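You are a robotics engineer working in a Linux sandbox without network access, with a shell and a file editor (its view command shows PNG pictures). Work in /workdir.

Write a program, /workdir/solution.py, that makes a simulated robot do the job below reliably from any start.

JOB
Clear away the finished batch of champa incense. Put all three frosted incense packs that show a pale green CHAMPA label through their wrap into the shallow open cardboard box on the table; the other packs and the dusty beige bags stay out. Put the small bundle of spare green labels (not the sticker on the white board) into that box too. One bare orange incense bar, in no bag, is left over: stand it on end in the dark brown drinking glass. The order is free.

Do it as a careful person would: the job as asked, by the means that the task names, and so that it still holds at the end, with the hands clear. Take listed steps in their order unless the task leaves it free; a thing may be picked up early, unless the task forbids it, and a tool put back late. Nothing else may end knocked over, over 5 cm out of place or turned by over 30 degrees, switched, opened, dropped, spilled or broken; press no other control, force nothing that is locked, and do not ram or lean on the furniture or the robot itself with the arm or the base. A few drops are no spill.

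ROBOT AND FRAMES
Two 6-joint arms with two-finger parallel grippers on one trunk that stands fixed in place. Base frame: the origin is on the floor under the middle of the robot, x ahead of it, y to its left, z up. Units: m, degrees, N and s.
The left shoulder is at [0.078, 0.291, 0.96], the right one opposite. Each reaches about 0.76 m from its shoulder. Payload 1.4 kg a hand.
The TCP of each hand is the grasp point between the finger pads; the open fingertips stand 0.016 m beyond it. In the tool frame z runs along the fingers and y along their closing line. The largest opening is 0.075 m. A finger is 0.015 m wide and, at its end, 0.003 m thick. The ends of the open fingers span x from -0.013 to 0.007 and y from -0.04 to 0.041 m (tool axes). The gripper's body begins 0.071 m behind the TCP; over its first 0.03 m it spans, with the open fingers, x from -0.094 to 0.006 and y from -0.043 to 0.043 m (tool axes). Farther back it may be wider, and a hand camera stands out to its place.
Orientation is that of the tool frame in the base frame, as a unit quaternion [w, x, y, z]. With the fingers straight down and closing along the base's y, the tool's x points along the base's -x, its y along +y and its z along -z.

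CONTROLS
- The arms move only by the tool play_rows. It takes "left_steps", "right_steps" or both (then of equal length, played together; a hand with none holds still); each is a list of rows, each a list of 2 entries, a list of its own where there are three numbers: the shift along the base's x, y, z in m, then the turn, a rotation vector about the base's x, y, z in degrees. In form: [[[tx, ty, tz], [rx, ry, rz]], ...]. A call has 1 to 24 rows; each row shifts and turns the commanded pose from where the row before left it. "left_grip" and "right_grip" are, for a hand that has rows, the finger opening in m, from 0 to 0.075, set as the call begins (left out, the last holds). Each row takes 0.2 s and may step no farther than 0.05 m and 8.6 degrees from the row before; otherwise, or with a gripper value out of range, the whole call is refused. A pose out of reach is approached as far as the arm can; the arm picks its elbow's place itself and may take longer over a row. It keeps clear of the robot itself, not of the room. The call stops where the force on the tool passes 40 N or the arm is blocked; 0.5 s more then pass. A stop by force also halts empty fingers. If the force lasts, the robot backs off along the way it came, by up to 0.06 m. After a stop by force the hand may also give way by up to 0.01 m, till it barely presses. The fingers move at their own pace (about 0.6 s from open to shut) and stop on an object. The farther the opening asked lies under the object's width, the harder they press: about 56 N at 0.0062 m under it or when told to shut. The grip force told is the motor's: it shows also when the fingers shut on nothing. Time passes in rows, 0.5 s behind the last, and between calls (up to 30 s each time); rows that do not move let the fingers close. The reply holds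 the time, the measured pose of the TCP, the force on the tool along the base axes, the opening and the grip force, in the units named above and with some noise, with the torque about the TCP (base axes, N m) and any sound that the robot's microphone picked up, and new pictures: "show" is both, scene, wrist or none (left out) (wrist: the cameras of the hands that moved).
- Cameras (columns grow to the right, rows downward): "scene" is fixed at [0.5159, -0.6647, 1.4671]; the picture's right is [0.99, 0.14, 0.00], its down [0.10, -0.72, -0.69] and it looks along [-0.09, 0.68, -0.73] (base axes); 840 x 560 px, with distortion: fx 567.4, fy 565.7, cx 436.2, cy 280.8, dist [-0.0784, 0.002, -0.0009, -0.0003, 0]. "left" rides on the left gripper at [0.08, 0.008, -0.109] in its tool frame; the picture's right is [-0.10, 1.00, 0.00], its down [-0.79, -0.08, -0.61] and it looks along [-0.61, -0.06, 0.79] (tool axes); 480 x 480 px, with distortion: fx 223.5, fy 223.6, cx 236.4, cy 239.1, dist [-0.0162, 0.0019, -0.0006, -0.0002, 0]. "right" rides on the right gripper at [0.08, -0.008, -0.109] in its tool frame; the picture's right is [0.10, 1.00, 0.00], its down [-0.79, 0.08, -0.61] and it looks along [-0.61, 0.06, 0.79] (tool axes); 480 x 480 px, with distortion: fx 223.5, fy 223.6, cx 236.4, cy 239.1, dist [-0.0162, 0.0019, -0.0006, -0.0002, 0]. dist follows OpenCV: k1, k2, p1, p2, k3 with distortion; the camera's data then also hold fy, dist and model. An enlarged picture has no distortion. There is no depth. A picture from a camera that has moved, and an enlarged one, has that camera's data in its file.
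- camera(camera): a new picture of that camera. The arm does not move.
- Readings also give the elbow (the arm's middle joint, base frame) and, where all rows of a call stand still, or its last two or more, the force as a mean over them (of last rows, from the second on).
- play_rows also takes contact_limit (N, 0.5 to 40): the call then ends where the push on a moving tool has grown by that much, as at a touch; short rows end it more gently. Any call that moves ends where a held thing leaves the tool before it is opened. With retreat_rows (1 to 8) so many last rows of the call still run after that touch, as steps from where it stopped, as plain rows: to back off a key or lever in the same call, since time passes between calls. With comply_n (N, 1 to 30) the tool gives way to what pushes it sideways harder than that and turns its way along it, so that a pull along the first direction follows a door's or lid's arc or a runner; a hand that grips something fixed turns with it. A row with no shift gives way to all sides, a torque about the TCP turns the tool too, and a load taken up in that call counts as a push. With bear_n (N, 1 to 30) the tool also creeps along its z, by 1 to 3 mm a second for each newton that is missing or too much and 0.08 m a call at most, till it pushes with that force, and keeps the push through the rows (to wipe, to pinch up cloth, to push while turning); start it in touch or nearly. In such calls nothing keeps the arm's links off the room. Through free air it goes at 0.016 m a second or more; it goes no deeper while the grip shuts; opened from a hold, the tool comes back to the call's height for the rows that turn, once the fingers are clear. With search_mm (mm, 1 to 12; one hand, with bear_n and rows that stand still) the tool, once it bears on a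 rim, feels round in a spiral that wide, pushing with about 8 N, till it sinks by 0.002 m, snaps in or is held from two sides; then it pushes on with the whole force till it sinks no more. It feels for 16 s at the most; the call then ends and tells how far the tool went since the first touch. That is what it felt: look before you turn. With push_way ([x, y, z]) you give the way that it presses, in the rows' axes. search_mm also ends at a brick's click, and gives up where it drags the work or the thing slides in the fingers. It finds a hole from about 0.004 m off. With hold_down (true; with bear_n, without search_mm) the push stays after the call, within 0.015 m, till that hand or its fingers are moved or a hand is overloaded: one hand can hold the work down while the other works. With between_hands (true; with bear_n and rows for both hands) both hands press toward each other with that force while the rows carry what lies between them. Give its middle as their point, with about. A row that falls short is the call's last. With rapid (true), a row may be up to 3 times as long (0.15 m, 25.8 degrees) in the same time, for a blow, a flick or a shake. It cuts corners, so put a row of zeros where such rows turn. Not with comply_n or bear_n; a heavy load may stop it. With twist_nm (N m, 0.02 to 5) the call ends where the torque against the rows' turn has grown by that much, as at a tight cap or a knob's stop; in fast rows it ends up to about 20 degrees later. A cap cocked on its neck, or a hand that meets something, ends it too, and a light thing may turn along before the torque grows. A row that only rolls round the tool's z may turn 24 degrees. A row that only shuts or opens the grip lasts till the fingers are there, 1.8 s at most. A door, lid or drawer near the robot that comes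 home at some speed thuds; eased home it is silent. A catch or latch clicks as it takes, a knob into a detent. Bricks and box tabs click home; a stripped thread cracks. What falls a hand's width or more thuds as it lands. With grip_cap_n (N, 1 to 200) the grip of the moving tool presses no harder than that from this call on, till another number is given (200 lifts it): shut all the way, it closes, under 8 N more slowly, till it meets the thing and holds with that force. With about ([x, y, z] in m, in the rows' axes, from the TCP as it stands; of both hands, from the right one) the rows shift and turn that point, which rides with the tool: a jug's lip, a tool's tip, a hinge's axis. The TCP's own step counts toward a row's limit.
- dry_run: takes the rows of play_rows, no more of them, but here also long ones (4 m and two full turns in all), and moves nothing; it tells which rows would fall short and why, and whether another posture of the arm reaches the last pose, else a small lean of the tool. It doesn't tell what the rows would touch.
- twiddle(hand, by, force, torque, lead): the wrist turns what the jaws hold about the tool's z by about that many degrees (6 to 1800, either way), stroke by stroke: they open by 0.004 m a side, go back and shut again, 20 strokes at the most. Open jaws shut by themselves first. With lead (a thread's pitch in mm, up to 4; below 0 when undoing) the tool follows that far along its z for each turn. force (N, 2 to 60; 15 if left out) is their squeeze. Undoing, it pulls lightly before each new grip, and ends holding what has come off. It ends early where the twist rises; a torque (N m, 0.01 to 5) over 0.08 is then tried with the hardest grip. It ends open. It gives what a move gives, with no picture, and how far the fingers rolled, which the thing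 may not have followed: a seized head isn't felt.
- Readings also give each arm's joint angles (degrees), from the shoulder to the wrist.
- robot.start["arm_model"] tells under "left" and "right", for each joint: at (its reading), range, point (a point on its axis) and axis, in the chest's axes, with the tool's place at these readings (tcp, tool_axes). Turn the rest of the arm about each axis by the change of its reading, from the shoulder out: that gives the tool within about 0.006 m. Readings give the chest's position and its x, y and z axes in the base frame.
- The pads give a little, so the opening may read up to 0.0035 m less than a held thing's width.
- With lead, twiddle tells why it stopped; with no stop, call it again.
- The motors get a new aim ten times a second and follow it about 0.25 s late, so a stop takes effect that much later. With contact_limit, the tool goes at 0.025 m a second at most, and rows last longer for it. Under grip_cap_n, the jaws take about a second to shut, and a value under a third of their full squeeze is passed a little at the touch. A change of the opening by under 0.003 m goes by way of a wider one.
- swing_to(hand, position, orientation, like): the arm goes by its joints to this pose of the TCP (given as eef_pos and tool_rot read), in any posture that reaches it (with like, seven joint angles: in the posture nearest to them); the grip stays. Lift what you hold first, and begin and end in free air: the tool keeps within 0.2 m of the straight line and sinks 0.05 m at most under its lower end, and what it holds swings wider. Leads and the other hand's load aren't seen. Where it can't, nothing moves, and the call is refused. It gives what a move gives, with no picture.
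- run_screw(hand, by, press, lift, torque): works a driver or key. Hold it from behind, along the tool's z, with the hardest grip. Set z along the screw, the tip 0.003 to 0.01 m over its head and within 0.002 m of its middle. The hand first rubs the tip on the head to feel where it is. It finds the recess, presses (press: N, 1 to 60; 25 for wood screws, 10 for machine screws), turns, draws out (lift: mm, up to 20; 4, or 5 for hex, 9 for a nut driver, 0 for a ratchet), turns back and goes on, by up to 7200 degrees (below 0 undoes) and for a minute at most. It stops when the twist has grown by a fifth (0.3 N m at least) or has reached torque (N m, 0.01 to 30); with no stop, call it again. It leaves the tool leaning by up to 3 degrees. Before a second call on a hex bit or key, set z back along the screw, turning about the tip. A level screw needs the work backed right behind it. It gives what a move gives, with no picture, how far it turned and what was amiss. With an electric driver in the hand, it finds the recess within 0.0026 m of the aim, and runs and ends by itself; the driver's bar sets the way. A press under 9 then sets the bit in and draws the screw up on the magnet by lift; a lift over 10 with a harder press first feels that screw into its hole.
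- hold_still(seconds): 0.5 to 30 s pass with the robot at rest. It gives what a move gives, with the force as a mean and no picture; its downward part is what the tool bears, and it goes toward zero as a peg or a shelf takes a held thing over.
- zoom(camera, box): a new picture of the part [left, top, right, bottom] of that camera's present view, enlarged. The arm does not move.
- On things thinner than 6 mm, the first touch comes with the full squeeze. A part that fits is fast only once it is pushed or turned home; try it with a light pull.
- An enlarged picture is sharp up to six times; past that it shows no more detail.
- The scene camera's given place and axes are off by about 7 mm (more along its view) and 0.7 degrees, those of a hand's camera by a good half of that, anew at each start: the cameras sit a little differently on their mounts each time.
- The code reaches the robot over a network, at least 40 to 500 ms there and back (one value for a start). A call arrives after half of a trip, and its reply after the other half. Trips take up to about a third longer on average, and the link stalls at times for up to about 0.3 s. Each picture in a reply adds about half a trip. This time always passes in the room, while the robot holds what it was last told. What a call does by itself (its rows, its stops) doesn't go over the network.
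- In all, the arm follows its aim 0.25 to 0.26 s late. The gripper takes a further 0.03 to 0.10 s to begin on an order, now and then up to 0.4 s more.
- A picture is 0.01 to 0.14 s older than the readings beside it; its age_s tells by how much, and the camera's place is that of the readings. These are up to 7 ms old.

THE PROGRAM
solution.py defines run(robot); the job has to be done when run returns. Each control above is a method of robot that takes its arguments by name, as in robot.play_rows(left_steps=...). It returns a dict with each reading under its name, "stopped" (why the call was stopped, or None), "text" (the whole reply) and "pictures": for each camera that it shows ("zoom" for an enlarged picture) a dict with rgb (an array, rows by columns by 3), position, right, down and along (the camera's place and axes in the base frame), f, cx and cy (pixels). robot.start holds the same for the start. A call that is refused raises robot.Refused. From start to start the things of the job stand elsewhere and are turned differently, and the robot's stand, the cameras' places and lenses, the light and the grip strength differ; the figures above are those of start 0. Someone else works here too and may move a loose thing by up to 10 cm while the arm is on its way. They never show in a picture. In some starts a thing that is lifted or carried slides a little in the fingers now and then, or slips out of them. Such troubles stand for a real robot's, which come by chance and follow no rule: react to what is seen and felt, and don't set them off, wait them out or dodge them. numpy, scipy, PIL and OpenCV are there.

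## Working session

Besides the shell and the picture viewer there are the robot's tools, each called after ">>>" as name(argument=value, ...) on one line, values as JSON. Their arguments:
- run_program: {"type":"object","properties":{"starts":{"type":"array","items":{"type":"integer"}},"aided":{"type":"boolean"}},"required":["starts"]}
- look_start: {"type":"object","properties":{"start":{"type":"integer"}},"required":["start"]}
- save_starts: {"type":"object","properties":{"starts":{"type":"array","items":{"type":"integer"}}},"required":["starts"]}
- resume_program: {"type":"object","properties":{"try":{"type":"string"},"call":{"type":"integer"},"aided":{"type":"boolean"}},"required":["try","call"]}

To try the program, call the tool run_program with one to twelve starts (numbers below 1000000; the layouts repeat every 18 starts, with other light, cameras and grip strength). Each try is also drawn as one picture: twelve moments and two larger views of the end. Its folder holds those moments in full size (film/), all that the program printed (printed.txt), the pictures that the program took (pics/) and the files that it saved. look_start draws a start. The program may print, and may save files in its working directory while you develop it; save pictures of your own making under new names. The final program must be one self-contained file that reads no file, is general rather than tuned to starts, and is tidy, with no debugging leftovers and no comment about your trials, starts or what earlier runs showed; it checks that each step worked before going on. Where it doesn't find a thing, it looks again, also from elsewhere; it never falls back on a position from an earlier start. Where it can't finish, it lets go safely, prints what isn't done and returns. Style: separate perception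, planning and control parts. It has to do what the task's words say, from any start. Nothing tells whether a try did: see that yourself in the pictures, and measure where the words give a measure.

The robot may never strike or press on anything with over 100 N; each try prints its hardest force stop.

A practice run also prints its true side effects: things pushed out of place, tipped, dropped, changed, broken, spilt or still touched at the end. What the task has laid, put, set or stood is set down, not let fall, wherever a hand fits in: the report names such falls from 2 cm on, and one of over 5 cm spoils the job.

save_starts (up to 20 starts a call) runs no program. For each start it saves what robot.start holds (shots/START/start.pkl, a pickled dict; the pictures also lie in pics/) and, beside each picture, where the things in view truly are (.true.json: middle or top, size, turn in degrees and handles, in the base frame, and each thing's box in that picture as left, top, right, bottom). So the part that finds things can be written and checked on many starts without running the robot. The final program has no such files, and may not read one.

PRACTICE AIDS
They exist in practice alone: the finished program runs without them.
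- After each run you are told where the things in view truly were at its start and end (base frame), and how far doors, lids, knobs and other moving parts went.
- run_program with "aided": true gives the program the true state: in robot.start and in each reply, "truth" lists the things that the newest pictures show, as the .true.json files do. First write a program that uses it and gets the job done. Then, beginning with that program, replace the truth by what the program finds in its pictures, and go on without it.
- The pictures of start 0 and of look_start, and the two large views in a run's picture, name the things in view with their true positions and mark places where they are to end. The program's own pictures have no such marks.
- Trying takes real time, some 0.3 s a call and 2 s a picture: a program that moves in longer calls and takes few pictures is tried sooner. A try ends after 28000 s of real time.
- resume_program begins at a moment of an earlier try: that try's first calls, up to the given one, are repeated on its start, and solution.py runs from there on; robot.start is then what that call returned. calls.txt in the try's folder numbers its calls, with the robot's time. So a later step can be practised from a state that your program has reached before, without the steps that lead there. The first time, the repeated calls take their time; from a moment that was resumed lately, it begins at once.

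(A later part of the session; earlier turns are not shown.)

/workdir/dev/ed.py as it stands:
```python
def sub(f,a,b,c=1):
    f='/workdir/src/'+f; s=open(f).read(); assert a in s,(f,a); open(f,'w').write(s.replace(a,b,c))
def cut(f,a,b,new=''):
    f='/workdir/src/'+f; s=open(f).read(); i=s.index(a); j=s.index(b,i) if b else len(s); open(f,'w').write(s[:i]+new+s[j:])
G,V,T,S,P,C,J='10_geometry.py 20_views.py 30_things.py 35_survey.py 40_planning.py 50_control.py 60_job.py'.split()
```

```bash
cd /workdir; ls; ls dev | tail -80; wc -l src/*; cat dev/e91.py | head -250
```

```text
dev
pics
runs
shots
solution.py
src
start0
e91.py
ed.py
exp_drag.py
fake.py
final_a.py
final_b.py
firsts.py
hand.py
kin0.py
log.py
mont.py
o0.txt
o1.txt
probe.py
rep.py
replay.py
short.py
slip.py
sol.py
solution_008.py
src_008
src_012
src_015
src_019
t1.py
t10.py
t11.py
t12.py
t13.py
t14.py
t15.py
t16.py
t17.py
t18.py
t2.py
t20.py
t21.py
t22.py
t22h.py
t23.py
t24.py
t25.py
t26.py
t27.py
t28.py
t29.py
t3.py
t30.py
t31.py
t32.py
t33.py
t34.py
t35.py
t36.py
t37.py
t38.py
t39.py
t4.py
t40.py
t41.py
t42.py
t5.py
t50.py
t51.py
t52.py
t53.py
t54.py
t55.py
t6.py
t7.py
t8.py
t9.py
tr.py
truepose.py
v1.py
v2.py
v3.py
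v4.py
v5.py
vis.py
    20 src/00_head.py
   143 src/10_geometry.py
   292 src/20_views.py
   569 src/30_things.py
   274 src/35_survey.py
   447 src/40_planning.py
   122 src/50_control.py
   295 src/60_job.py
  2162 total
from ed import *
sub(V, '''    def ortho(self, grid, z):''', '''    def shows(self, points):
        """Whether points are in the picture and not hidden."""
        pixels = np.moveaxis(self.project(points)[..., ::-1], -1, 0)
        return ndimage.map_coordinates(self.pixels[..., 3], pixels, order=0) > 0

    def ortho(self, grid, z):''')
sub(S, '''    viewpoint: np.ndarray
''', '''    overview: View                                   # the newest scene picture with the arms out of the way
''')
sub(S, '''    bar_stands: bool = False
''', '''    bar_stands: bool = False
    expected: dict = field(default_factory=dict)     # for each kind where the last action has left one on the table
''')
sub(S, '''    def to_do(self, kind):''', '''    @property
    def viewpoint(self):
        return self.overview.pose()[0]

    def to_do(self, kind):''')
sub(S, '''    def out_of_sight(self, places):
        """Whether the box or the glass hides places on the table from the scene camera."""
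        holders = [holder for holder in (self.box, self.glass) if holder]
        return screened(at_height(places, TABLE_Z + 0.01), self.viewpoint, holders)
''', '''    def behind_holders(self, places):
        """Whether the box or the glass hides places on the table from the scene camera."""
        holders = [holder for holder in (self.box, self.glass) if holder]
        return screened(at_height(places, TABLE_Z + 0.01), self.viewpoint, holders)

    def out_of_sight(self, places):
        """Whether the overview fails to show places on the table, for any reason."""
        return self.behind_holders(places) | ~self.overview.shows(at_height(places, TABLE_Z + 0.01))
''')
sub(S, "(self.out_of_sight(places) | ~self.clutter.taken_at(places))", "(self.behind_holders(places) | ~self.clutter.taken_at(places))")
sub(S, "(self.clutter.taken & ~self.out_of_sight(places))", "(self.clutter.taken & ~self.behind_holders(places))")
sub(S, "        self.scene = self.overview = None\n", "        self.scene = None\n")
sub(S, '''        self.freshest = {}                   # for each camera, the highest freshness of a pack so far''',
       '''        self.freshest = dict.fromkeys(CAMERAS, -1.0)         # the highest freshness of a pack so far''')
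sub(S, "Scene(edge, Clutter(edge), overview.pose()[0])", "Scene(edge, Clutter(edge), overview)")
sub(S, "self.registration.locate(self.overview, view)", "self.registration.locate(self.scene.overview, view)")
sub(S, '''        scene, before, self.overview = self.scene, self.overview, self.view(reply, "scene")
        views = [self.overview, *hand_views]
''', '''        scene, overview = self.scene, self.view(reply, "scene")
        before, scene.overview = scene.overview, overview
        views = [overview, *hand_views]
''')
sub(S, "arrivals(before, self.overview, slipped)", "arrivals(before, overview, slipped)")
sub(S, "likeness(thing.view, self.overview, thing)", "likeness(thing.view, overview, thing)")
sub(S, '''        self._add(doubtful)
''', '''        self._add(doubtful)
        for view in hand_views:
            self._freshness(view, [thing for thing in scene.loose if thing.kind == "pack" and not thing.fallen])
''')
sub(S, "scene.clutter.update(self.overview, hand_views", "scene.clutter.update(overview, hand_views")
sub(S, "if apart and (view is self.overview or", "if apart and (view is scene.overview or")
sub(S, "self.bar_is_in_glass(self.overview)", "self.bar_is_in_glass(scene.overview)")
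sub(S, "self._find_fallen(thing, self.overview, news,", "self._find_fallen(thing, scene.overview, news,")
sub(S, '''for t in found if t and t.score > MODELS[kind].sure])
        return sorted(found, key=lambda t: t.foot)
''', '''for t in found if t and self._is_sure(t)])
        return sorted(found, key=lambda t: t.foot)

    def _is_sure(self, thing):
        """Whether a match is good enough; a weaker one will do where such a thing has just been left."""
        expected = self.scene.expected.get(thing.kind)
        return thing.score > MODELS[thing.kind].sure or (expected is not None and overlap(thing, expected))
''')
cut(S, '''    def _fresh(self, view, packs):''', '''    def confirm(self''', '''    def _freshness(self, view, packs):
        """How far each pack's freshness lies under the highest that this camera has seen."""
        values = [pack_freshness(view, pack) for pack in packs]
        likely = [value for value, pack in zip(values, packs) if pack.score > 0.5]
        self.freshest[view.camera] = max([self.freshest[view.camera], *likely])
        return np.array(values) - self.freshest[view.camera]

    def _fresh(self, view, packs):
        """Those that are not dusty bags with a greenish stain, in this view or in the scene camera's."""
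        scene = self.scene
        return [pack for pack, freshness in zip(packs, self._freshness(view, packs)) if freshness > -0.15 and (
            view is scene.overview or scene.out_of_sight(pack.spine()).any()
            or pack_freshness(scene.overview, pack) > self.freshest["scene"] - 0.15)]

''')
sub(P, '''    hover: float                             # how high over the thing the hand comes and leaves
''', '''    hover: float                             # how high over the thing the hand comes and leaves

    @property
    def outcome(self):
        """The thing as it lies at the goal."""
        position, axes = self.goal
        heading = np.arctan2(axes[1, 0], axes[0, 0])
        return replace(self.thing, centre=position[:2], heading=heading, foot=position[2], tilt=0.0)
''')
sub(P, '''            shared = onward + room.price(lane) + later + 3 * distance - 0.5 * touching + wrap(way, np.pi / 2) ** 2
''', '''            later += 2 * self.scene.out_of_sight(moved.spine()).mean()
            shared = onward + room.price(lane) + later + 3 * distance - 0.5 * touching + wrap(way, np.pi / 2) ** 2
''')
sub(J, "(0.55, 0.25), (0.3, 0.0), (0.55, -0.35))", "(0.55, 0.25), (0.35, 0.25), (0.3, 0.0), (0.55, -0.35))")
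sub(J, "        self.placed = None                   # the thing that has just been let go where it belongs\n",
       "        self.done = None                     # the action that has just been carried through\n")
sub(J, "self.placed, moved, to_do = None", "self.done, moved, to_do = None")
sub(J, '''        if self.placed:
            self.check_placed(self.placed, self.eyes.view(reply, "scene"))
''', '''        self.scene.expected.pop(thing.kind, None)
        if self.done and self.done.kind == "put":
            self.check_placed(self.done.outcome, self.eyes.view(reply, "scene"))
        elif self.done:
            self.scene.expected[thing.kind] = self.done.outcome
''')
sub(J, '''start[1]))
        self.body.rise(hand, action.hover)
''', '''start[1]))
        self.body.rise(hand, action.hover)
        self.done = action
''')
sub(J, '''        if where != "table":
            position, axes = action.goal
            heading = np.arctan2(axes[1, 0], axes[0, 0])
            self.placed = replace(action.thing, centre=position[:2], heading=heading, foot=position[2], tilt=0.0)
''', '''        self.done = action
''')
```

```bash
cd /workdir; cat src/35_survey*; cat dev/t53.py
```

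```text
# ======================================================================================
# Perception: keeping track of the whole table
# ======================================================================================

@dataclass
class Scene:
    """What is known of the table."""
    edge: float
    clutter: Clutter
    overview: View                                   # the newest scene picture with the arms out of the way
    box: Thing = None
    glass: Thing = None
    bowls: list = field(default_factory=list)
    loose: list = field(default_factory=list)        # things of the job that lie on the table
    boxed: list = field(default_factory=list)        # those that lie in the box
    bar_stands: bool = False
    expected: dict = field(default_factory=dict)     # for each kind where the last action has left one on the table
    dropped: dict = field(default_factory=dict)      # for each kind the last thing that has slipped from the fingers
    misses: list = field(default_factory=list)       # outlines of dropped things at which the fingers found nothing

    @property
    def area(self):
        return self.edge + 0.01, 0.8, -0.55, 0.42

    @property
    def viewpoint(self):
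        return self.overview.pose()[0]

    def to_do(self, kind):
        """How many things of a kind are not yet where they belong."""
        done = sum(thing.kind == kind for thing in self.boxed) + (kind == "bar" and self.bar_stands)
        return COUNTS[kind] - done

    def unseen(self):
        """The kinds of things that are needed and have not been found."""
        lost = [kind for kind in COUNTS if sum(thing.kind == kind for thing in self.loose) < self.to_do(kind)]
        return lost + [kind for kind in ("box", "glass") if getattr(self, kind) is None]

    def things(self):
        return [thing for thing in (self.box, self.glass, *self.bowls, *self.loose) if thing]

    def is_home(self, thing):
        """Whether a pack or the bundle lies in the box, under its rim."""
        box = self.box
        return thing.kind != "bar" and box is not None and box.outside(thing.centre) < 0 and thing.top < box.top

    def behind_holders(self, places):
        """Whether the box or the glass hides places on the table from the scene camera."""
        holders = [holder for holder in (self.box, self.glass) if holder]
        return screened(at_height(places, TABLE_Z + 0.01), self.viewpoint, holders)

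    def out_of_sight(self, places):
        """Whether the overview fails to show places on the table, for any reason."""
        return self.behind_holders(places) | ~self.overview.shows(at_height(places, TABLE_Z + 0.01))

    def unexplained(self, places):
        """Whether places are on the table and nothing is known to lie there."""
        free = (places[..., 0] > self.edge) & (self.behind_holders(places) | ~self.clutter.taken_at(places))
        return np.all([free] + [thing.outside(places) > 0 for thing in self.bowls + self.loose + self.boxed], 0)

    def ground(self):
        """A function that tells for places how high whatever lies or stands there reaches."""
        grid = self.clutter.grid
        places, within_box = grid.places(), -self.box.outside(grid.places())
        heights = TABLE_Z + SIZES["pack"][2] * (self.clutter.taken & ~self.behind_holders(places))
        heights = np.select([within_box > BOX_WALL, within_box > 0], [BOX_FLOOR, self.box.top], heights)
        for thing in self.bowls + self.loose + self.boxed:
            heights = np.maximum(heights, thing.top * (thing.outside(places) < 0))
        return lambda at: ndimage.map_coordinates(heights, np.moveaxis(grid.cell(at), -1, 0), order=0, mode="nearest")


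COUNTS = {"bar": 1, "pack": 3, "bundle": 1}


def turned_like(thing, earlier):
    """The same pose, with the one of its two headings that is nearer to the earlier one."""
    return replace(thing, heading=earlier.heading + wrap(thing.heading - earlier.heading, np.pi))


class Eyes:
    """Takes and reads the pictures."""

    def __init__(self, robot):
        self.robot = robot
        self.registration = Registration()
        self.errors = self.registration.errors
        self.scene = None
        self.reply, self.close_ups = robot.start, []
        self.freshest = dict.fromkeys(CAMERAS, -1.0)         # the highest freshness of a pack so far

    def view(self, reply, camera):
        if camera == "scene":
            self.reply, self.close_ups = reply, []
        return View(reply["pictures"][camera], camera, self.errors[camera], reply)

    def calibrate(self, reply, hand_views):
        overview = self.view(reply, "scene")
        self.registration.calibrate(overview, hand_views)
        edge = find_table_edge([overview, *hand_views])
        self.scene = Scene(edge, Clutter(edge), overview)

    def located(self, reply, hand, held=None):
        """A hand's picture with its true pose; `held` are tool-frame points of a thing in that hand."""
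        view = self.view(reply, hand)
        if held is not None:
            view.hide(view.tool[0] + held @ view.tool[1].T, 20, np.zeros(6))
        self.registration.locate(self.scene.overview, view)
        return view

    def close_up(self, view, points):
        """An enlarged part of the newest scene picture that shows these points."""
        if view.camera != "scene":
            return view
        for close in self.close_ups:
            pixels = close.project(points)
            if (pixels > 0).all() and (pixels < close.pixels.shape[1::-1]).all():
                return close
        pixels, whole = view.project(points), np.array(view.pixels.shape[1::-1])
        size = whole * np.clip((1.5 * np.ptp(pixels, axis=0) / whole).max(), 0.25, 1)
        corner = np.clip((pixels.min(0) + pixels.max(0) - size) / 2, 0, whole - size)
        zoom = self.robot.zoom(camera="scene", box=[int(v) for v in (*corner, *(corner + size))])
        self.close_ups.append(View(zoom["pictures"]["zoom"], "scene", view.error, self.reply))
        return self.close_ups[-1]

    def survey(self, reply, hand_views=(), slipped=None):
        """Take stock in a scene picture with the arms out of the way, and in hand pictures.

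        What looks as it did is kept, and the rest is sought all over the table.
        """
        scene, overview = self.scene, self.view(reply, "scene")
        before, scene.overview = scene.overview, overview
        views = [overview, *hand_views]
        self.find_holders(views)
        self._find_bowls(views)
        if slipped:
            self._find_slipped(slipped, arrivals(before, overview, slipped))
        alike = {thing: likeness(thing.view, overview, thing) if thing.view.camera == "scene" else 1.0
                 for thing in scene.loose}
        scene.loose = [thing for thing, value in alike.items() if value > 0.95]
        doubtful = [thing for thing, value in alike.items() if 0.65 < value <= 0.95]
        for kind in ("pack", "bar", "bundle"):
            for view in views:
                if kind in scene.unseen():
                    self._add(self._find(view, kind))
        self._add(doubtful)
        for view in hand_views:
            self._freshness(view, [thing for thing in scene.loose if thing.kind == "pack" and not thing.fallen])
        for thing, view in itertools.product(scene.dropped.values(), views):
            if thing.kind != "bar" and thing.kind in scene.unseen():
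                self._add(self._find_fallen(thing, view, paleness(view), scene.unexplained, 0.45))
        scene.clutter.update(overview, hand_views, scene.things())

    def find_holders(self, views):
        """Find the box and the glass; what lies in the box goes with it."""
        scene, area = self.scene, (self.scene.edge, 0.8, -0.45, 0.4)
        old, box, glass = scene.box, None, None
        for view in views:
            box = box or (old and refit(view, old)) or find_box(view, area)
            near = find_rings(view, "glass", around(scene.glass.centre, 0.012), 0.45) if scene.glass else []
            glass = glass or (near[0] if near else find_glass(view, area))
        if old and box:
            box = turned_like(box, old)
            scene.boxed = [replace(t, centre=box.centre + old.local(t.centre) @ box.axes,
                                   heading=t.heading + box.heading - old.heading) for t in scene.boxed]
        scene.box, scene.glass = box or old, glass or scene.glass

    def _find_bowls(self, views):
        """Find the low round things; the rim and the foot of the glass look like them too."""
        scene = self.scene
        for view in views if scene.glass else ():
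            origin = view.pose()[0]
            above = origin[2] - TABLE_Z - np.array([SIZES["bowl"][2], SIZES["glass"][2]])
            mimics = scene.glass.centre, origin[:2] + (scene.glass.centre - origin[:2]) * above[0] / above[1]
            for bowl in find_rings(view, "bowl", scene.area, 0.58):
                others = [b for b in scene.bowls if np.linalg.norm(b.centre - bowl.centre) > 0.13]
                apart = np.linalg.norm(bowl.centre - mimics, axis=1).min() > 0.06
                if apart and (view is scene.overview or len(others) == len(scene.bowls) < 2):
                    scene.bowls = others + [bowl]

    def _find_slipped(self, thing, news):
        """Find what has just slipped from the fingers by what is new in the scene picture."""
        scene = self.scene
        if thing.kind == "bar":
            mouth = replace(scene.glass, foot=scene.glass.top - 0.02, size=(0.06, 0.06, 0.06))
            filled = news.pixels[news.covered(block_points(mouth), 1), 0].mean() > 0.05 * 255
            scene.bar_stands = bool(filled) and self.bar_is_in_glass(scene.overview)
        found = self._find_fallen(thing, scene.overview, news, lambda places: places[..., 0] > scene.edge, 0.3)
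        scene.boxed += filter(scene.is_home, found)
        self._add(found)

    def _find_fallen(self, thing, view, marked, wanted, least):
        found = find_fallen(marked, thing, self.scene.ground(), (self.scene.box, self.scene.glass), wanted)
        return [replace(found, view=view, fallen=True)] if found and found.score > least else []

    def _add(self, things):
        for thing in things:
            if thing.kind in self.scene.unseen() and self._is_new(thing):
                self.scene.loose.append(thing)

    def _is_new(self, thing):
        """Whether this is a thing to fetch and no part of a known one; only what was dropped may lie on that."""
        scene = self.scene
        known = any(other.kind == thing.kind and overlap(thing, other) and thing.foot < other.top - 0.005
                    for other in scene.loose)
        phantom = thing.fallen and sum(overlap(thing, miss) for miss in scene.misses) >= 2
        if known or phantom or scene.is_home(thing):
            return False
        return thing.kind in scene.dropped or all(
            other.outside(thing.centre) > 0 for other in scene.things() if other is not scene.glass)

    def _find(self, view, kind):
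        """The things of a kind that a view shows and that are not yet known, likeliest first."""
        rough = [thing for thing in search(view, kind, self.scene.area, 12)
                 if thing.score > 0.7 * MODELS[kind].least and self._is_new(thing)]
        rough = self._fresh(view, rough)[:5] if kind == "pack" else rough[:2]
        found = [refit(self.close_up(view, block_points(t, 0.025)), self._settled(t)) for t in rough]
        found = distinct([replace(t, view=view) for t in found if t and self._is_sure(t)])
        return sorted(found, key=lambda t: t.foot)

    def _is_sure(self, thing):
        """Whether a match is good enough; a weaker one will do where such a thing has just been left."""
        expected = self.scene.expected.get(thing.kind)
        return thing.score > MODELS[thing.kind].sure or (expected is not None and overlap(thing, expected))

    def _settled(self, thing):
        box = self.scene.box
        return replace(thing, foot=BOX_FLOOR if box and box.outside(thing.centre) < 0 else TABLE_Z)

    def _freshness(self, view, packs):
        """How far each pack's freshness lies under the highest that this camera has seen."""
        values = [pack_freshness(view, pack) for pack in packs]
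        likely = [value for value, pack in zip(values, packs) if pack.score > 0.5]
        self.freshest[view.camera] = max([self.freshest[view.camera], *likely])
        return np.array(values) - self.freshest[view.camera]

    def _fresh(self, view, packs):
        """Those that are not dusty bags with a greenish stain, in this view or in the scene camera's."""
        scene = self.scene
        return [pack for pack, freshness in zip(packs, self._freshness(view, packs)) if freshness > -0.15 and (
            view is scene.overview or scene.out_of_sight(pack.spine()).any()
            or pack_freshness(scene.overview, pack) > self.freshest["scene"] - 0.15)]

    def confirm(self, thing, close, whole, unmoved):
        """The exact pose of a thing that a hand hovers over, or None if it is no longer there.

        If it is known to be `unmoved`, a large difference is the hand's own and is made up for.
        The flatter the hand's camera looks along a way, the less it is trusted that way.
        """
        found = refit(close, thing, 0.03)
        if found and found.score > 0.6 * thing.score:
            along, across = thing.local(found.centre)
            clear = found.score > 0.9 * thing.score and not thing.fallen
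            if abs(along) < 0.016 and abs(across) < 0.012 or clear and unmoved:
                origin = close.pose()[0]
                slant = np.maximum((thing.local(origin) / (origin[2] - thing.top)) ** 2, 1)
                shift = np.array([along if thing.kind == "bundle" else along / 2, across]) / slant
                swing = np.clip(wrap(found.heading - thing.heading, np.pi), -5 * DEG, 5 * DEG)
                return replace(thing, centre=thing.centre + shift @ thing.axes, heading=thing.heading + swing)
            if clear:
                return None
        alike = max(likeness(thing.view, close, thing, 0.006), likeness(thing.view, whole, thing) - 0.2)
        return thing if unmoved or alike > 0.45 else None

    def bar_foot_error(self, view, foot, top):
        """The true place of a hanging bar's foot less the expected one, or None if it is not seen."""
        points = np.array([foot, top])[:, None] + 0.045 * np.vstack([np.eye(3), -np.eye(3)])
        shift, score = find_bar_foot(self.close_up(view, points.reshape(-1, 3)), foot, top)
        return shift if score > 0.3 else None

    def bar_is_in_glass(self, view):
        tall = replace(self.scene.glass, size=(0.1, 0.1, 0.18))
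        return bar_in_glass(self.close_up(view, block_points(tall)), self.scene.glass) > 0.3


import json, cv2, numpy as np, sol as S
from replay import *
np.set_printoptions(precision=3,suppress=True)
log=load_run('021_start185'); r=Replay(log); job=S.Job(r); job.get_bearings(); e=job.eyes
park=log[3][2]
def pic(n):
    p=json.load(open(f'../runs/020_start185/pics/{n}.json')); p['rgb']=cv2.imread(f'../runs/020_start185/pics/{n}.png')[...,::-1].copy(); return p
def view(n): return S.View(pic(n),'scene',e.errors['scene'],park)
v,z=view('111_scene'),view('112_zoom')
print('edge',e.scene.edge,'fresh',e.freshest)
for t in S.search(v,'pack',e.scene.area,12): print(t.centre,round(np.degrees(t.heading)),round(t.score,2),round(S.pack_freshness(v,t),2))
t=[t for t in S.search(v,'pack',e.scene.area,12) if np.linalg.norm(t.centre-(0.349,0.258))<0.04][0]
for w in (v,z):
    f=S.refit(w,t); print(f and (f.centre,np.degrees(f.heading),f.size,f.score))
g=S.Grid((0.349,0.258),(0.24,0.1),0.001,np.radians(-18)); rgb,seen=z.ortho(g,0.759)
F=S.colour_features(rgb,seen,0.001)
st=S.Strips(F,seen,g,g,0.02)
cv2.imwrite('../pics/v.png',cv2.resize(np.hstack([(rgb*(0.4+0.6*seen[...,None]))[...,::-1],np.dstack([F['seam']*255]*3),np.dstack([np.clip(F['warm']*500,0,255)]*3)]),None,fx=3,fy=3))
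print('warm',np.mean(F['warm'][30:210,36:64][seen[30:210,36:64]]))
```

```bash
cd /workdir; cat src/60_job*; cat src/50_control*; ls runs/020_start185/pics | tail -70; cat dev/replay.py
```

```text
# ======================================================================================
# The job
# ======================================================================================

class Job:
    """Looks, does the best next action, and looks again, until all is done."""

    MOST_ACTIONS, MOST_SETBACKS = 36, 12
    PARK = (0.24, 0.44, 1.0)                 # the left hand's; the right one's is opposite
    # The tools' forward lean and their places for the pictures that the cameras are calibrated by.
    FIRST_LOOKS = ((0.0, {"left": (0.43, 0.16, 0.94), "right": (0.35, -0.2, 0.96)}),
                   (20 * DEG, {"left": (0.46, 0.34, 0.95), "right": (0.46, -0.03, 0.95)}))
    LOOKOUTS = ((0.45, 0.1), (0.42, -0.2), (0.62, -0.05), (0.55, 0.25), (0.35, 0.25), (0.3, 0.0), (0.55, -0.35))
    LAST_LOOK = 0.03                         # how high over its grasp a hand takes its last picture
    GRIP_WIDTHS = {"bar": (LEAST_GRIP, 0.02), "pack": (0.026, 0.048), "bundle": (0.026, 0.054)}

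    def __init__(self, robot):
        self.eyes = Eyes(robot)
        self.body = Body(robot)
        self.setbacks = []
        self.aim = None                      # the hand and the pose that the present step is about
        self.unconfirmed = []
        self.held = None                     # the action whose thing is in a hand
        self.done = None                     # the action that has just been carried through

    @property
    def scene(self):
        return self.eyes.scene

    def work(self):
        self.get_bearings()
        lookouts = list(self.LOOKOUTS)
        for _ in range(self.MOST_ACTIONS):
            if not self.undone() or len(self.setbacks) >= self.MOST_SETBACKS:
                return
            action = self.planner().next_action() if self.scene.box and self.scene.glass else None
            if action:
                self.attempt(action)
                lookouts = list(self.LOOKOUTS)
            elif lookouts:
                self.scene.loose = [thing for thing in self.scene.loose if thing.view.camera != "scene"]
                self.look_at(lookouts.pop(0))
            else:
                return

    def undone(self):
        return [kind for kind in COUNTS if self.scene is None or self.scene.to_do(kind)]

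    def planner(self):
        return Planner(self.scene, self.eyes.errors, self.setbacks)

    def note(self, trouble):
        print(f"Another try is needed: {trouble}.")
        self.setbacks.append(self.aim)

    # ---- looking ----

    def get_bearings(self):
        """Calibrate the cameras against each other and take stock of the table."""
        views = [self.eyes.view(self.body.reply, hand) for hand in HANDS]
        for pitch, places in self.FIRST_LOOKS:
            reply = self.move_both({h: (np.array(places[h]), tool_axes(0.0, pitch)) for h in HANDS}, "wrist")
            views += [self.eyes.view(reply, hand) for hand in HANDS]
        reply = self.move_both({hand: self.park_pose(hand) for hand in HANDS}, "scene")
        self.eyes.calibrate(reply, views)
        self.eyes.survey(reply, views[::-1])

    def look_at(self, place):
        """Take stock again, with a hand's picture of a place besides."""
        hand, pose = self.planner().lookout(np.asarray(place))
        view = self.eyes.located(self.travel(hand, pose, MAX_OPENING, "wrist"), hand)
        self.eyes.survey(self.park(hand), [view])

    def locate_hand(self, reply, hand):
        view = self.eyes.located(reply, hand, held_points(self.held) if self.held else None)
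        self.body.offsets[hand] = view.error
        return view

    def holders_moved(self, view):
        before = self.scene.box, self.scene.glass
        self.eyes.find_holders([view])
        return any(np.abs(old.corners() - new.corners()).max() > 0.012
                   for old, new in zip(before, (self.scene.box, self.scene.glass)))

    # ---- moving ----

    def move_both(self, poses, show):
        """Take both hands, high over everything, to their poses."""
        return self.body.follow({hand: between(self.body.joints(hand), arm_joints(hand, *pose), 30)
                                 for hand, pose in poses.items()}, show=show)

    def travel(self, hand, pose, opening, show):
        """Go through the air to a pose; the fingers go to the opening, if one is given."""
        self.body.offsets[hand] = self.eyes.errors[hand]
        room = Room(self.scene, self.held and self.held.thing)
        route = find_route(room, hand, self.body.joints(hand), arm_joints(hand, *pose), self.body.offsets[hand],
                           opening or self.body.width(hand), self.held and held_points(self.held))
        return self.body.follow({hand: route}, {hand: opening} if opening else {}, show)

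    def park_pose(self, hand):
        return np.array(self.PARK) * [1, SIDE[hand], 1], tool_axes(0.0, 15 * DEG)

    def park(self, hand):
        try:
            return self.travel(hand, self.park_pose(hand), None, "scene")
        except Trouble:
            self.body.rise(hand, 0.08)
            return self.travel(hand, self.park_pose(hand), None, "scene")

    # ---- actions ----

    def attempt(self, action):
        """Do an action, get the arm out of the way, and see what has come of it."""
        hand, thing = action.hand, action.thing
        self.done, moved, to_do = None, False, self.scene.to_do(thing.kind)
        try:
            pose = self.approach(action)
            (self.push if action.kind == "push" else self.pick)(action, pose)
            moved = True
            if self.held:
                self.carry(hand)
        except Trouble as trouble:
            self.note(trouble)
            self.back_off(hand)
        if moved or thing.view.camera != "scene" or thing in self.scene.misses:
            self.scene.loose.remove(thing)
        reply = self.park(hand)
        self.scene.expected.pop(thing.kind, None)
        if self.done and self.done.kind == "put":
            self.check_placed(self.done.outcome, self.eyes.view(reply, "scene"))
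        elif self.done:
            self.scene.expected[thing.kind] = self.done.outcome
        slipped = thing if self.scene.dropped.get(thing.kind) is thing else None
        self.eyes.survey(reply, slipped=slipped)
        if moved and action.kind == "push" and any(np.linalg.norm(other.centre - thing.centre) < 0.01
                                                   for other in self.scene.loose):
            self.note("the push has not moved it")
        away = self.scene.box.centre - self.scene.viewpoint[:2]
        for distance in (0.14, -0.04):
            if slipped and thing.kind in self.scene.unseen():
                self.look_at(self.scene.box.centre + distance * away / np.linalg.norm(away))
        if slipped and self.scene.to_do(thing.kind) < to_do:
            print(f"The {thing.kind} has slipped into its place; it was not set down.")

    def approach(self, action):
        """Go close above the thing and look again; gives the tool's pose for where it truly lies."""
        hand, thing = action.hand, action.thing
        pose = compose(thing.frame, action.grasp)
        self.aim = hand, pose
        reply = self.travel(hand, raised(pose, action.hover), action.opening, "both")
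        self.scene.clutter.clear([self.locate_hand(reply, hand)], self.scene.things())
        if self.holders_moved(self.eyes.view(reply, "scene")):
            raise Trouble("the box or the glass has been moved")
        reply = self.body.move(hand, raised(pose, self.LAST_LOOK), show="both")
        close = self.eyes.view(reply, hand)
        close.error = self.body.offsets[hand]
        unmoved = any(np.linalg.norm(thing.centre - centre) < 0.006 for centre in self.unconfirmed)
        found = self.eyes.confirm(thing, close, self.eyes.view(reply, "scene"), unmoved)
        if found is None:
            self.unconfirmed.append(thing.centre)
            raise Trouble("it is not where it was seen")
        return compose(found.frame, action.grasp)

    def push(self, action, start):
        hand = action.hand
        if self.body.touch_down(hand, start, 0.012) > 0.011:
            raise Trouble("the fingers have not got down behind it")
        end = start[0] + action.goal[0] - action.thing.frame[0]
        self.body.slide(hand, (at_height(end, self.body.pose(hand)[0][2]), start[1]))
        self.body.rise(hand, action.hover)
        self.done = action

    def pick(self, action, pose):
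        hand, thing = action.hand, action.thing
        least, most = (LEAST_GRIP, 0.056) if thing.fallen else self.GRIP_WIDTHS[thing.kind]
        height = self.body.touch_down(hand, pose, 0.005 if thing.foot > BOX_FLOOR else 0.014)
        if height > 0.013:
            raise Trouble("the fingers have not got down beside it")
        if not least < self.body.grip(hand, 0.0) < most:
            self.body.grip(hand, action.opening)
            if thing.fallen:
                self.scene.misses.append(thing)
            raise Trouble("the fingers have not closed on it")
        self.held = replace(action, grasp=raised(action.grasp, max(height - 0.003, 0.0)))

    def still_holds(self):
        if self.held and self.body.width(self.held.hand) < LEAST_GRIP:
            self.scene.dropped[self.held.thing.kind] = self.held.thing
            self.held = None
        return bool(self.held)

    def check_held(self):
        if not self.still_holds():
            raise Trouble("it has slipped from the fingers")

    def carry(self, hand):
        """Lift the held thing and set it down at its goal."""
        self.body.rise(hand, self.held.hover)
        for _ in range(3):
            self.check_held()
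            action = self.held
            where = "table" if action.kind == "shift" else "glass" if action.thing.kind == "bar" else "box"
            pose = compose(action.goal, action.grasp)
            self.aim = hand, pose
            reply = self.travel(hand, raised(pose, HOVER[where]), None, "both")
            self.check_held()
            whole = self.eyes.view(reply, "scene")
            if not self.holders_moved(whole):
                break
            self.held = self.planner().new_goal(action, (action.kind, "shift")) or action
        else:
            raise Trouble("its place keeps changing")
        if where == "glass":
            pose = self.aim_bar(action, pose, whole)
        else:
            self.locate_hand(reply, hand)
        self.set_down(hand, pose, where)
        self.done = action

    def aim_bar(self, action, pose, view):
        """Bring the hanging bar's foot over the middle of the glass; gives the corrected goal of the tool."""
        hand, (length, _, height) = action.hand, action.thing.size
        ends = (np.array([(-length, 0, height), (length, 0, height)]) / 2 - action.grasp[0]) @ action.grasp[1]
        ends = ends[np.argsort(ends @ pose[1][2])]
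        for above in (0.155, None):
            position, axes = self.body.pose(hand)
            error = self.eyes.bar_foot_error(view, *(position + ends @ axes.T))
            if error is None:
                raise Trouble("its foot is not seen over the glass")
            corrected = pose[0] - error, pose[1]
            if above:
                view = self.eyes.view(self.body.move(hand, raised(corrected, above), show="scene"), "scene")
        return corrected

    def set_down(self, hand, pose, where):
        expected = 0.0 if where == "glass" else self.held.goal[0][2] - TABLE_Z
        height = self.body.touch_down(hand, pose, expected + 0.022)
        self.check_held()
        if expected + height > (0.03 if where == "table" else 0.052):
            raise Trouble("something is in the way where it should go")
        self.let_go(hand, 0.014 if where == "glass" else RELEASE_SLACK)
        self.body.rise(hand, min(HOVER[where], 0.1))

    def let_go(self, hand, slack):
        self.body.relax(hand)
        self.body.grip(hand, min(self.body.width(hand) + 0.002 + 2 * slack, MAX_OPENING))
        self.held = None

    def back_off(self, hand):
        """After trouble: rise clear of everything, and lay what is still held down on the table."""
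        for _ in range(3):
            try:
                position, axes = self.body.pose(hand)
                held = held_points(self.held) if self.still_holds() else [(0, 0, FINGER_TIP)]
                clear = HOVER["glass" if self.held and self.held.thing.kind == "bar" else "box"]
                self.body.rise(hand, max(TABLE_Z + clear - (position + held @ axes.T)[:, 2].min(), 0.0))
                if self.held:
                    spare = self.planner().new_goal(self.held, ("shift", "put")) or self.held
                    self.held = replace(spare, hover=0.0)
                    self.carry(hand)
                return
            except Trouble as trouble:
                if self.held:
                    self.note(trouble)
        self.put_down_here()

    def put_down_here(self):
        """The last resort: lower what is held until it rests on something, and let go."""
        if self.still_holds():
            hand = self.held.hand
            position, axes = self.body.pose(hand)
            self.body.touch_down(hand, (at_height(position, TABLE_Z + FINGER_TIP), axes), 0.01)
            self.let_go(hand, RELEASE_SLACK)
            self.body.rise(hand, HOVER["box"])

    def check_placed(self, thing, view):
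        self.eyes.find_holders([view])
        if thing.kind == "bar":
            self.scene.bar_stands = self.eyes.bar_is_in_glass(view)
            return
        share = covers_box_floor(view, self.scene.box, thing)
        if share is None or share > 0.2:
            self.scene.boxed.append(thing)


def run(robot):
    job = Job(robot)
    try:
        job.work()
    except Exception as trouble:
        print(f"The job cannot go on: {trouble}.")
        with contextlib.suppress(Trouble):
            job.put_down_here()
    for kind in job.undone():
        print(f"Not done: {kind}.")
# ======================================================================================
# Control
# ======================================================================================

class Trouble(Exception):
    """A step has not worked out."""


class Body:
    """Moves the arms along paths of true joint angles and minds what they have been told."""

    ROW_SHIFT, ROW_TURN, MOST_ROWS = 0.046, 8 * DEG, 24
    STILL = [[0.0, 0.0, 0.0], [0.0, 0.0, 0.0]]
    SAG = 0.012                              # how far a soft arm stays behind when it turns to rise
    # Newtons that count as a touch in each attempt, and the height up to which that is believed.
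    TOUCHES = ((9, 0.003), (15, 0.007), (22, 0.01), (22, 0.01))

    def __init__(self, robot):
        self.robot, self.reply = robot, robot.start
        self.aims = {hand: read_pose(robot.start, hand) for hand in HANDS}
        self.offsets = {hand: np.zeros(6) for hand in HANDS}       # true joint angles less their readings

    def joints(self, hand):
        return arm_joints(hand, *read_pose(self.reply, hand)) + self.offsets[hand]

    def pose(self, hand):
        return arm_pose(hand, self.joints(hand))

    def width(self, hand):
        return self.reply[hand + "_grip_width"]

    def lag(self, hand):
        """How far friction and weight keep the joints behind their command."""
        return arm_joints(hand, *self.aims[hand]) - arm_joints(hand, *read_pose(self.reply, hand))

    def follow(self, paths, grips=None, show="none", pace=1.0):
        """Play a path for one hand or for both; the hands come to rest before a picture."""
        rows = {hand: self._rows(hand, path, pace) for hand, path in paths.items()}
        count = max(map(len, rows.values())) + (1 if show == "none" else 2)
        calls = np.array_split(np.arange(count), -(-count // self.MOST_ROWS))
        for part in calls:
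            steps = {hand: [own[k] if k < len(own) else self.STILL for k in part] for hand, own in rows.items()}
            if self._play(steps, grips or {}, show=show if part is calls[-1] else "none"):
                raise Trouble(self.reply["stopped"].split(";")[0])
        return self.reply

    def move(self, hand, pose, **options):
        return self.follow({hand: straight(hand, self.pose(hand), pose)}, **options)

    def grip(self, hand, opening):
        self._play({hand: [self.STILL]}, {hand: opening})
        return self.width(hand)

    def rise(self, hand, height):
        """Go straight up, as far as the arm reaches."""
        start = self.pose(hand)
        path = straight(hand, start, raised(start, height + self.SAG))
        reached = np.isfinite(path).all(1).cumprod().sum()
        if reached > 1:
            self.follow({hand: path[:reached]})

    def slide(self, hand, pose):
        """Go slowly straight to a pose; the lag that shows on the first stretch is made up for on the rest."""
        path = straight(hand, self.pose(hand), pose)
        self.follow({hand: path[:4]}, pace=0.45)
        self.follow({hand: path[3:] + self.lag(hand)}, pace=0.45)

    def relax(self, hand):
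        """Take the command back to where the hand is, so that it presses no more."""
        if np.linalg.norm(self.aims[hand][0] - read_pose(self.reply, hand)[0]) > 0.005:
            self.follow({hand: np.array([self.joints(hand)] * 2)})

    def touch_down(self, hand, pose, beyond):
        """Feel down to a pose, and at most so far beyond it; tells how far above it the hand has stopped.

        The joints' lag is measured on the first stretch and made up for.  Their friction can also
        feign a touch, so after an early one the hand tries again more firmly.
        """
        height = self.pose(hand)[0][2] - pose[0][2]
        self.move(hand, raised(pose, height - 0.012))
        lag = self.lag(hand)
        for force, believed in self.TOUCHES:
            start = raised(pose, self.pose(hand)[0][2] - pose[0][2])
            rows = self._rows(hand, straight(hand, start, raised(pose, -beyond)) + lag, 0.25)
            touched = self._play({hand: rows[:self.MOST_ROWS]}, {}, contact_limit=force)
            height = self.pose(hand)[0][2] - pose[0][2]
            if not touched or height < believed:
                break
        return height

    def _rows(self, hand, path, pace):
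        joints = np.vstack([arm_joints(hand, *self.aims[hand]), path[1:] - self.offsets[hand]])
        if not np.isfinite(joints).all():
            raise Trouble("a pose is out of reach")
        position, axes = arm_pose(hand, joints)
        effort = np.maximum(np.linalg.norm(np.diff(position, axis=0), axis=1) / self.ROW_SHIFT,
                            Rotation.from_matrix(axes[1:] @ axes[:-1].transpose(0, 2, 1)).magnitude() / self.ROW_TURN)
        progress = np.r_[0, np.cumsum(effort / pace + 1e-9)]
        marks = np.linspace(0, progress[-1], int(np.ceil(progress[-1])) + 1)
        position, axes = arm_pose(hand, np.array([np.interp(marks, progress, angles) for angles in joints.T]).T)
        return [[(position[k + 1] - position[k]).tolist(), (turn_between(axes[k], axes[k + 1]) / DEG).tolist()]
                for k in range(len(marks) - 1)]

    def _play(self, steps, grips, **options):
        """Play rows; tells whether the call was stopped."""
        options.update({hand + "_steps": rows for hand, rows in steps.items()})
        options.update({hand + "_grip": float(opening) for hand, opening in grips.items()})
        try:
            self.reply = self.robot.play_rows(**options)
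        except self.robot.Refused as refusal:
            raise Trouble(f"a move was refused ({refusal})") from refusal
        for hand, rows in steps.items():
            for shift, rotation in rows:
                position, axes = self.aims[hand]
                self.aims[hand] = position + shift, turn(np.array(rotation) * DEG) @ axes
            if self.reply["stopped"] or any(key.startswith(hand + " hand out of reach") for key in self.reply):
                self.aims[hand] = read_pose(self.reply, hand)
        if "left the tool" in (self.reply["stopped"] or ""):
            raise Trouble("it has slipped from the fingers")
        return bool(self.reply["stopped"])


139_zoom.json
139_zoom.png
140_right.json
140_right.png
141_scene.json
141_scene.png
142_zoom.json
142_zoom.png
143_zoom.json
143_zoom.png
144_zoom.json
144_zoom.png
145_zoom.json
145_zoom.png
146_zoom.json
146_zoom.png
147_right.json
147_right.png
148_scene.json
148_scene.png
149_zoom.json
149_zoom.png
150_zoom.json
150_zoom.png
151_zoom.json
151_zoom.png
152_zoom.json
152_zoom.png
153_zoom.json
153_zoom.png
154_left.json
154_left.png
155_scene.json
155_scene.png
156_zoom.json
156_zoom.png
157_zoom.json
157_zoom.png
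158_zoom.json
158_zoom.png
159_zoom.json
159_zoom.png
160_zoom.json
160_zoom.png
161_left.json
161_left.png
162_scene.json
162_scene.png
163_zoom.json
163_zoom.png
164_zoom.json
164_zoom.png
165_zoom.json
165_zoom.png
166_zoom.json
166_zoom.png
167_right.json
167_right.png
168_scene.json
168_scene.png
169_zoom.json
169_zoom.png
170_zoom.json
170_zoom.png
171_zoom.json
171_zoom.png
172_zoom.json
172_zoom.png
173_zoom.json
173_zoom.png
import pickle, cv2, numpy as np, os, json
def load_run(d):
    d = d if os.path.isdir(d) else '/workdir/runs/' + d
    f = open(d + '/log.pkl', 'rb'); out = []
    while True:
        try: out.append(pickle.load(f))
        except EOFError: break
    import glob
    files = {}
    for fn in sorted(glob.glob(d + '/pics/*.png')): files.setdefault(os.path.basename(fn)[4:-4], []).append(fn)
    for n, (name, k, rep) in enumerate(out):
        for c, p in rep.get('pictures', {}).items():
            if files.get(c): p['file'] = files[c].pop(0); p['rgb'] = cv2.imread(p['file'])[..., ::-1].copy()
    return out
class Done(BaseException): pass
class Replay:
    class Refused(Exception): pass
    def __init__(s, log, stop=None): s.log = log; s.start = log[0][2]; s.n = 0; s.stop = stop
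    def play_rows(s, **k):
        s.n += 1
        while s.n < len(s.log) and s.log[s.n][0] != 'play_rows': s.n += 1
        if s.n >= len(s.log) or (s.stop and s.n > s.stop): raise Done()
        return s.log[s.n][2]
    def zoom(s, camera, box):
        best, n = (0.5, None), s.n + 1
        while n < len(s.log) and s.log[n][0] == 'zoom':
            b = s.log[n][1]['box']
            i = max(0, min(b[2], box[2]) - max(b[0], box[0])) * max(0, min(b[3], box[3]) - max(b[1], box[1]))
            i /= (box[2] - box[0]) * (box[3] - box[1])
            if i > best[0] and s.log[n][1]['camera'] == camera: best = (i, s.log[n][2])
            n += 1
        return best[1] or {'pictures': {'zoom': s.log[s.n][2]['pictures'][camera]}}
```

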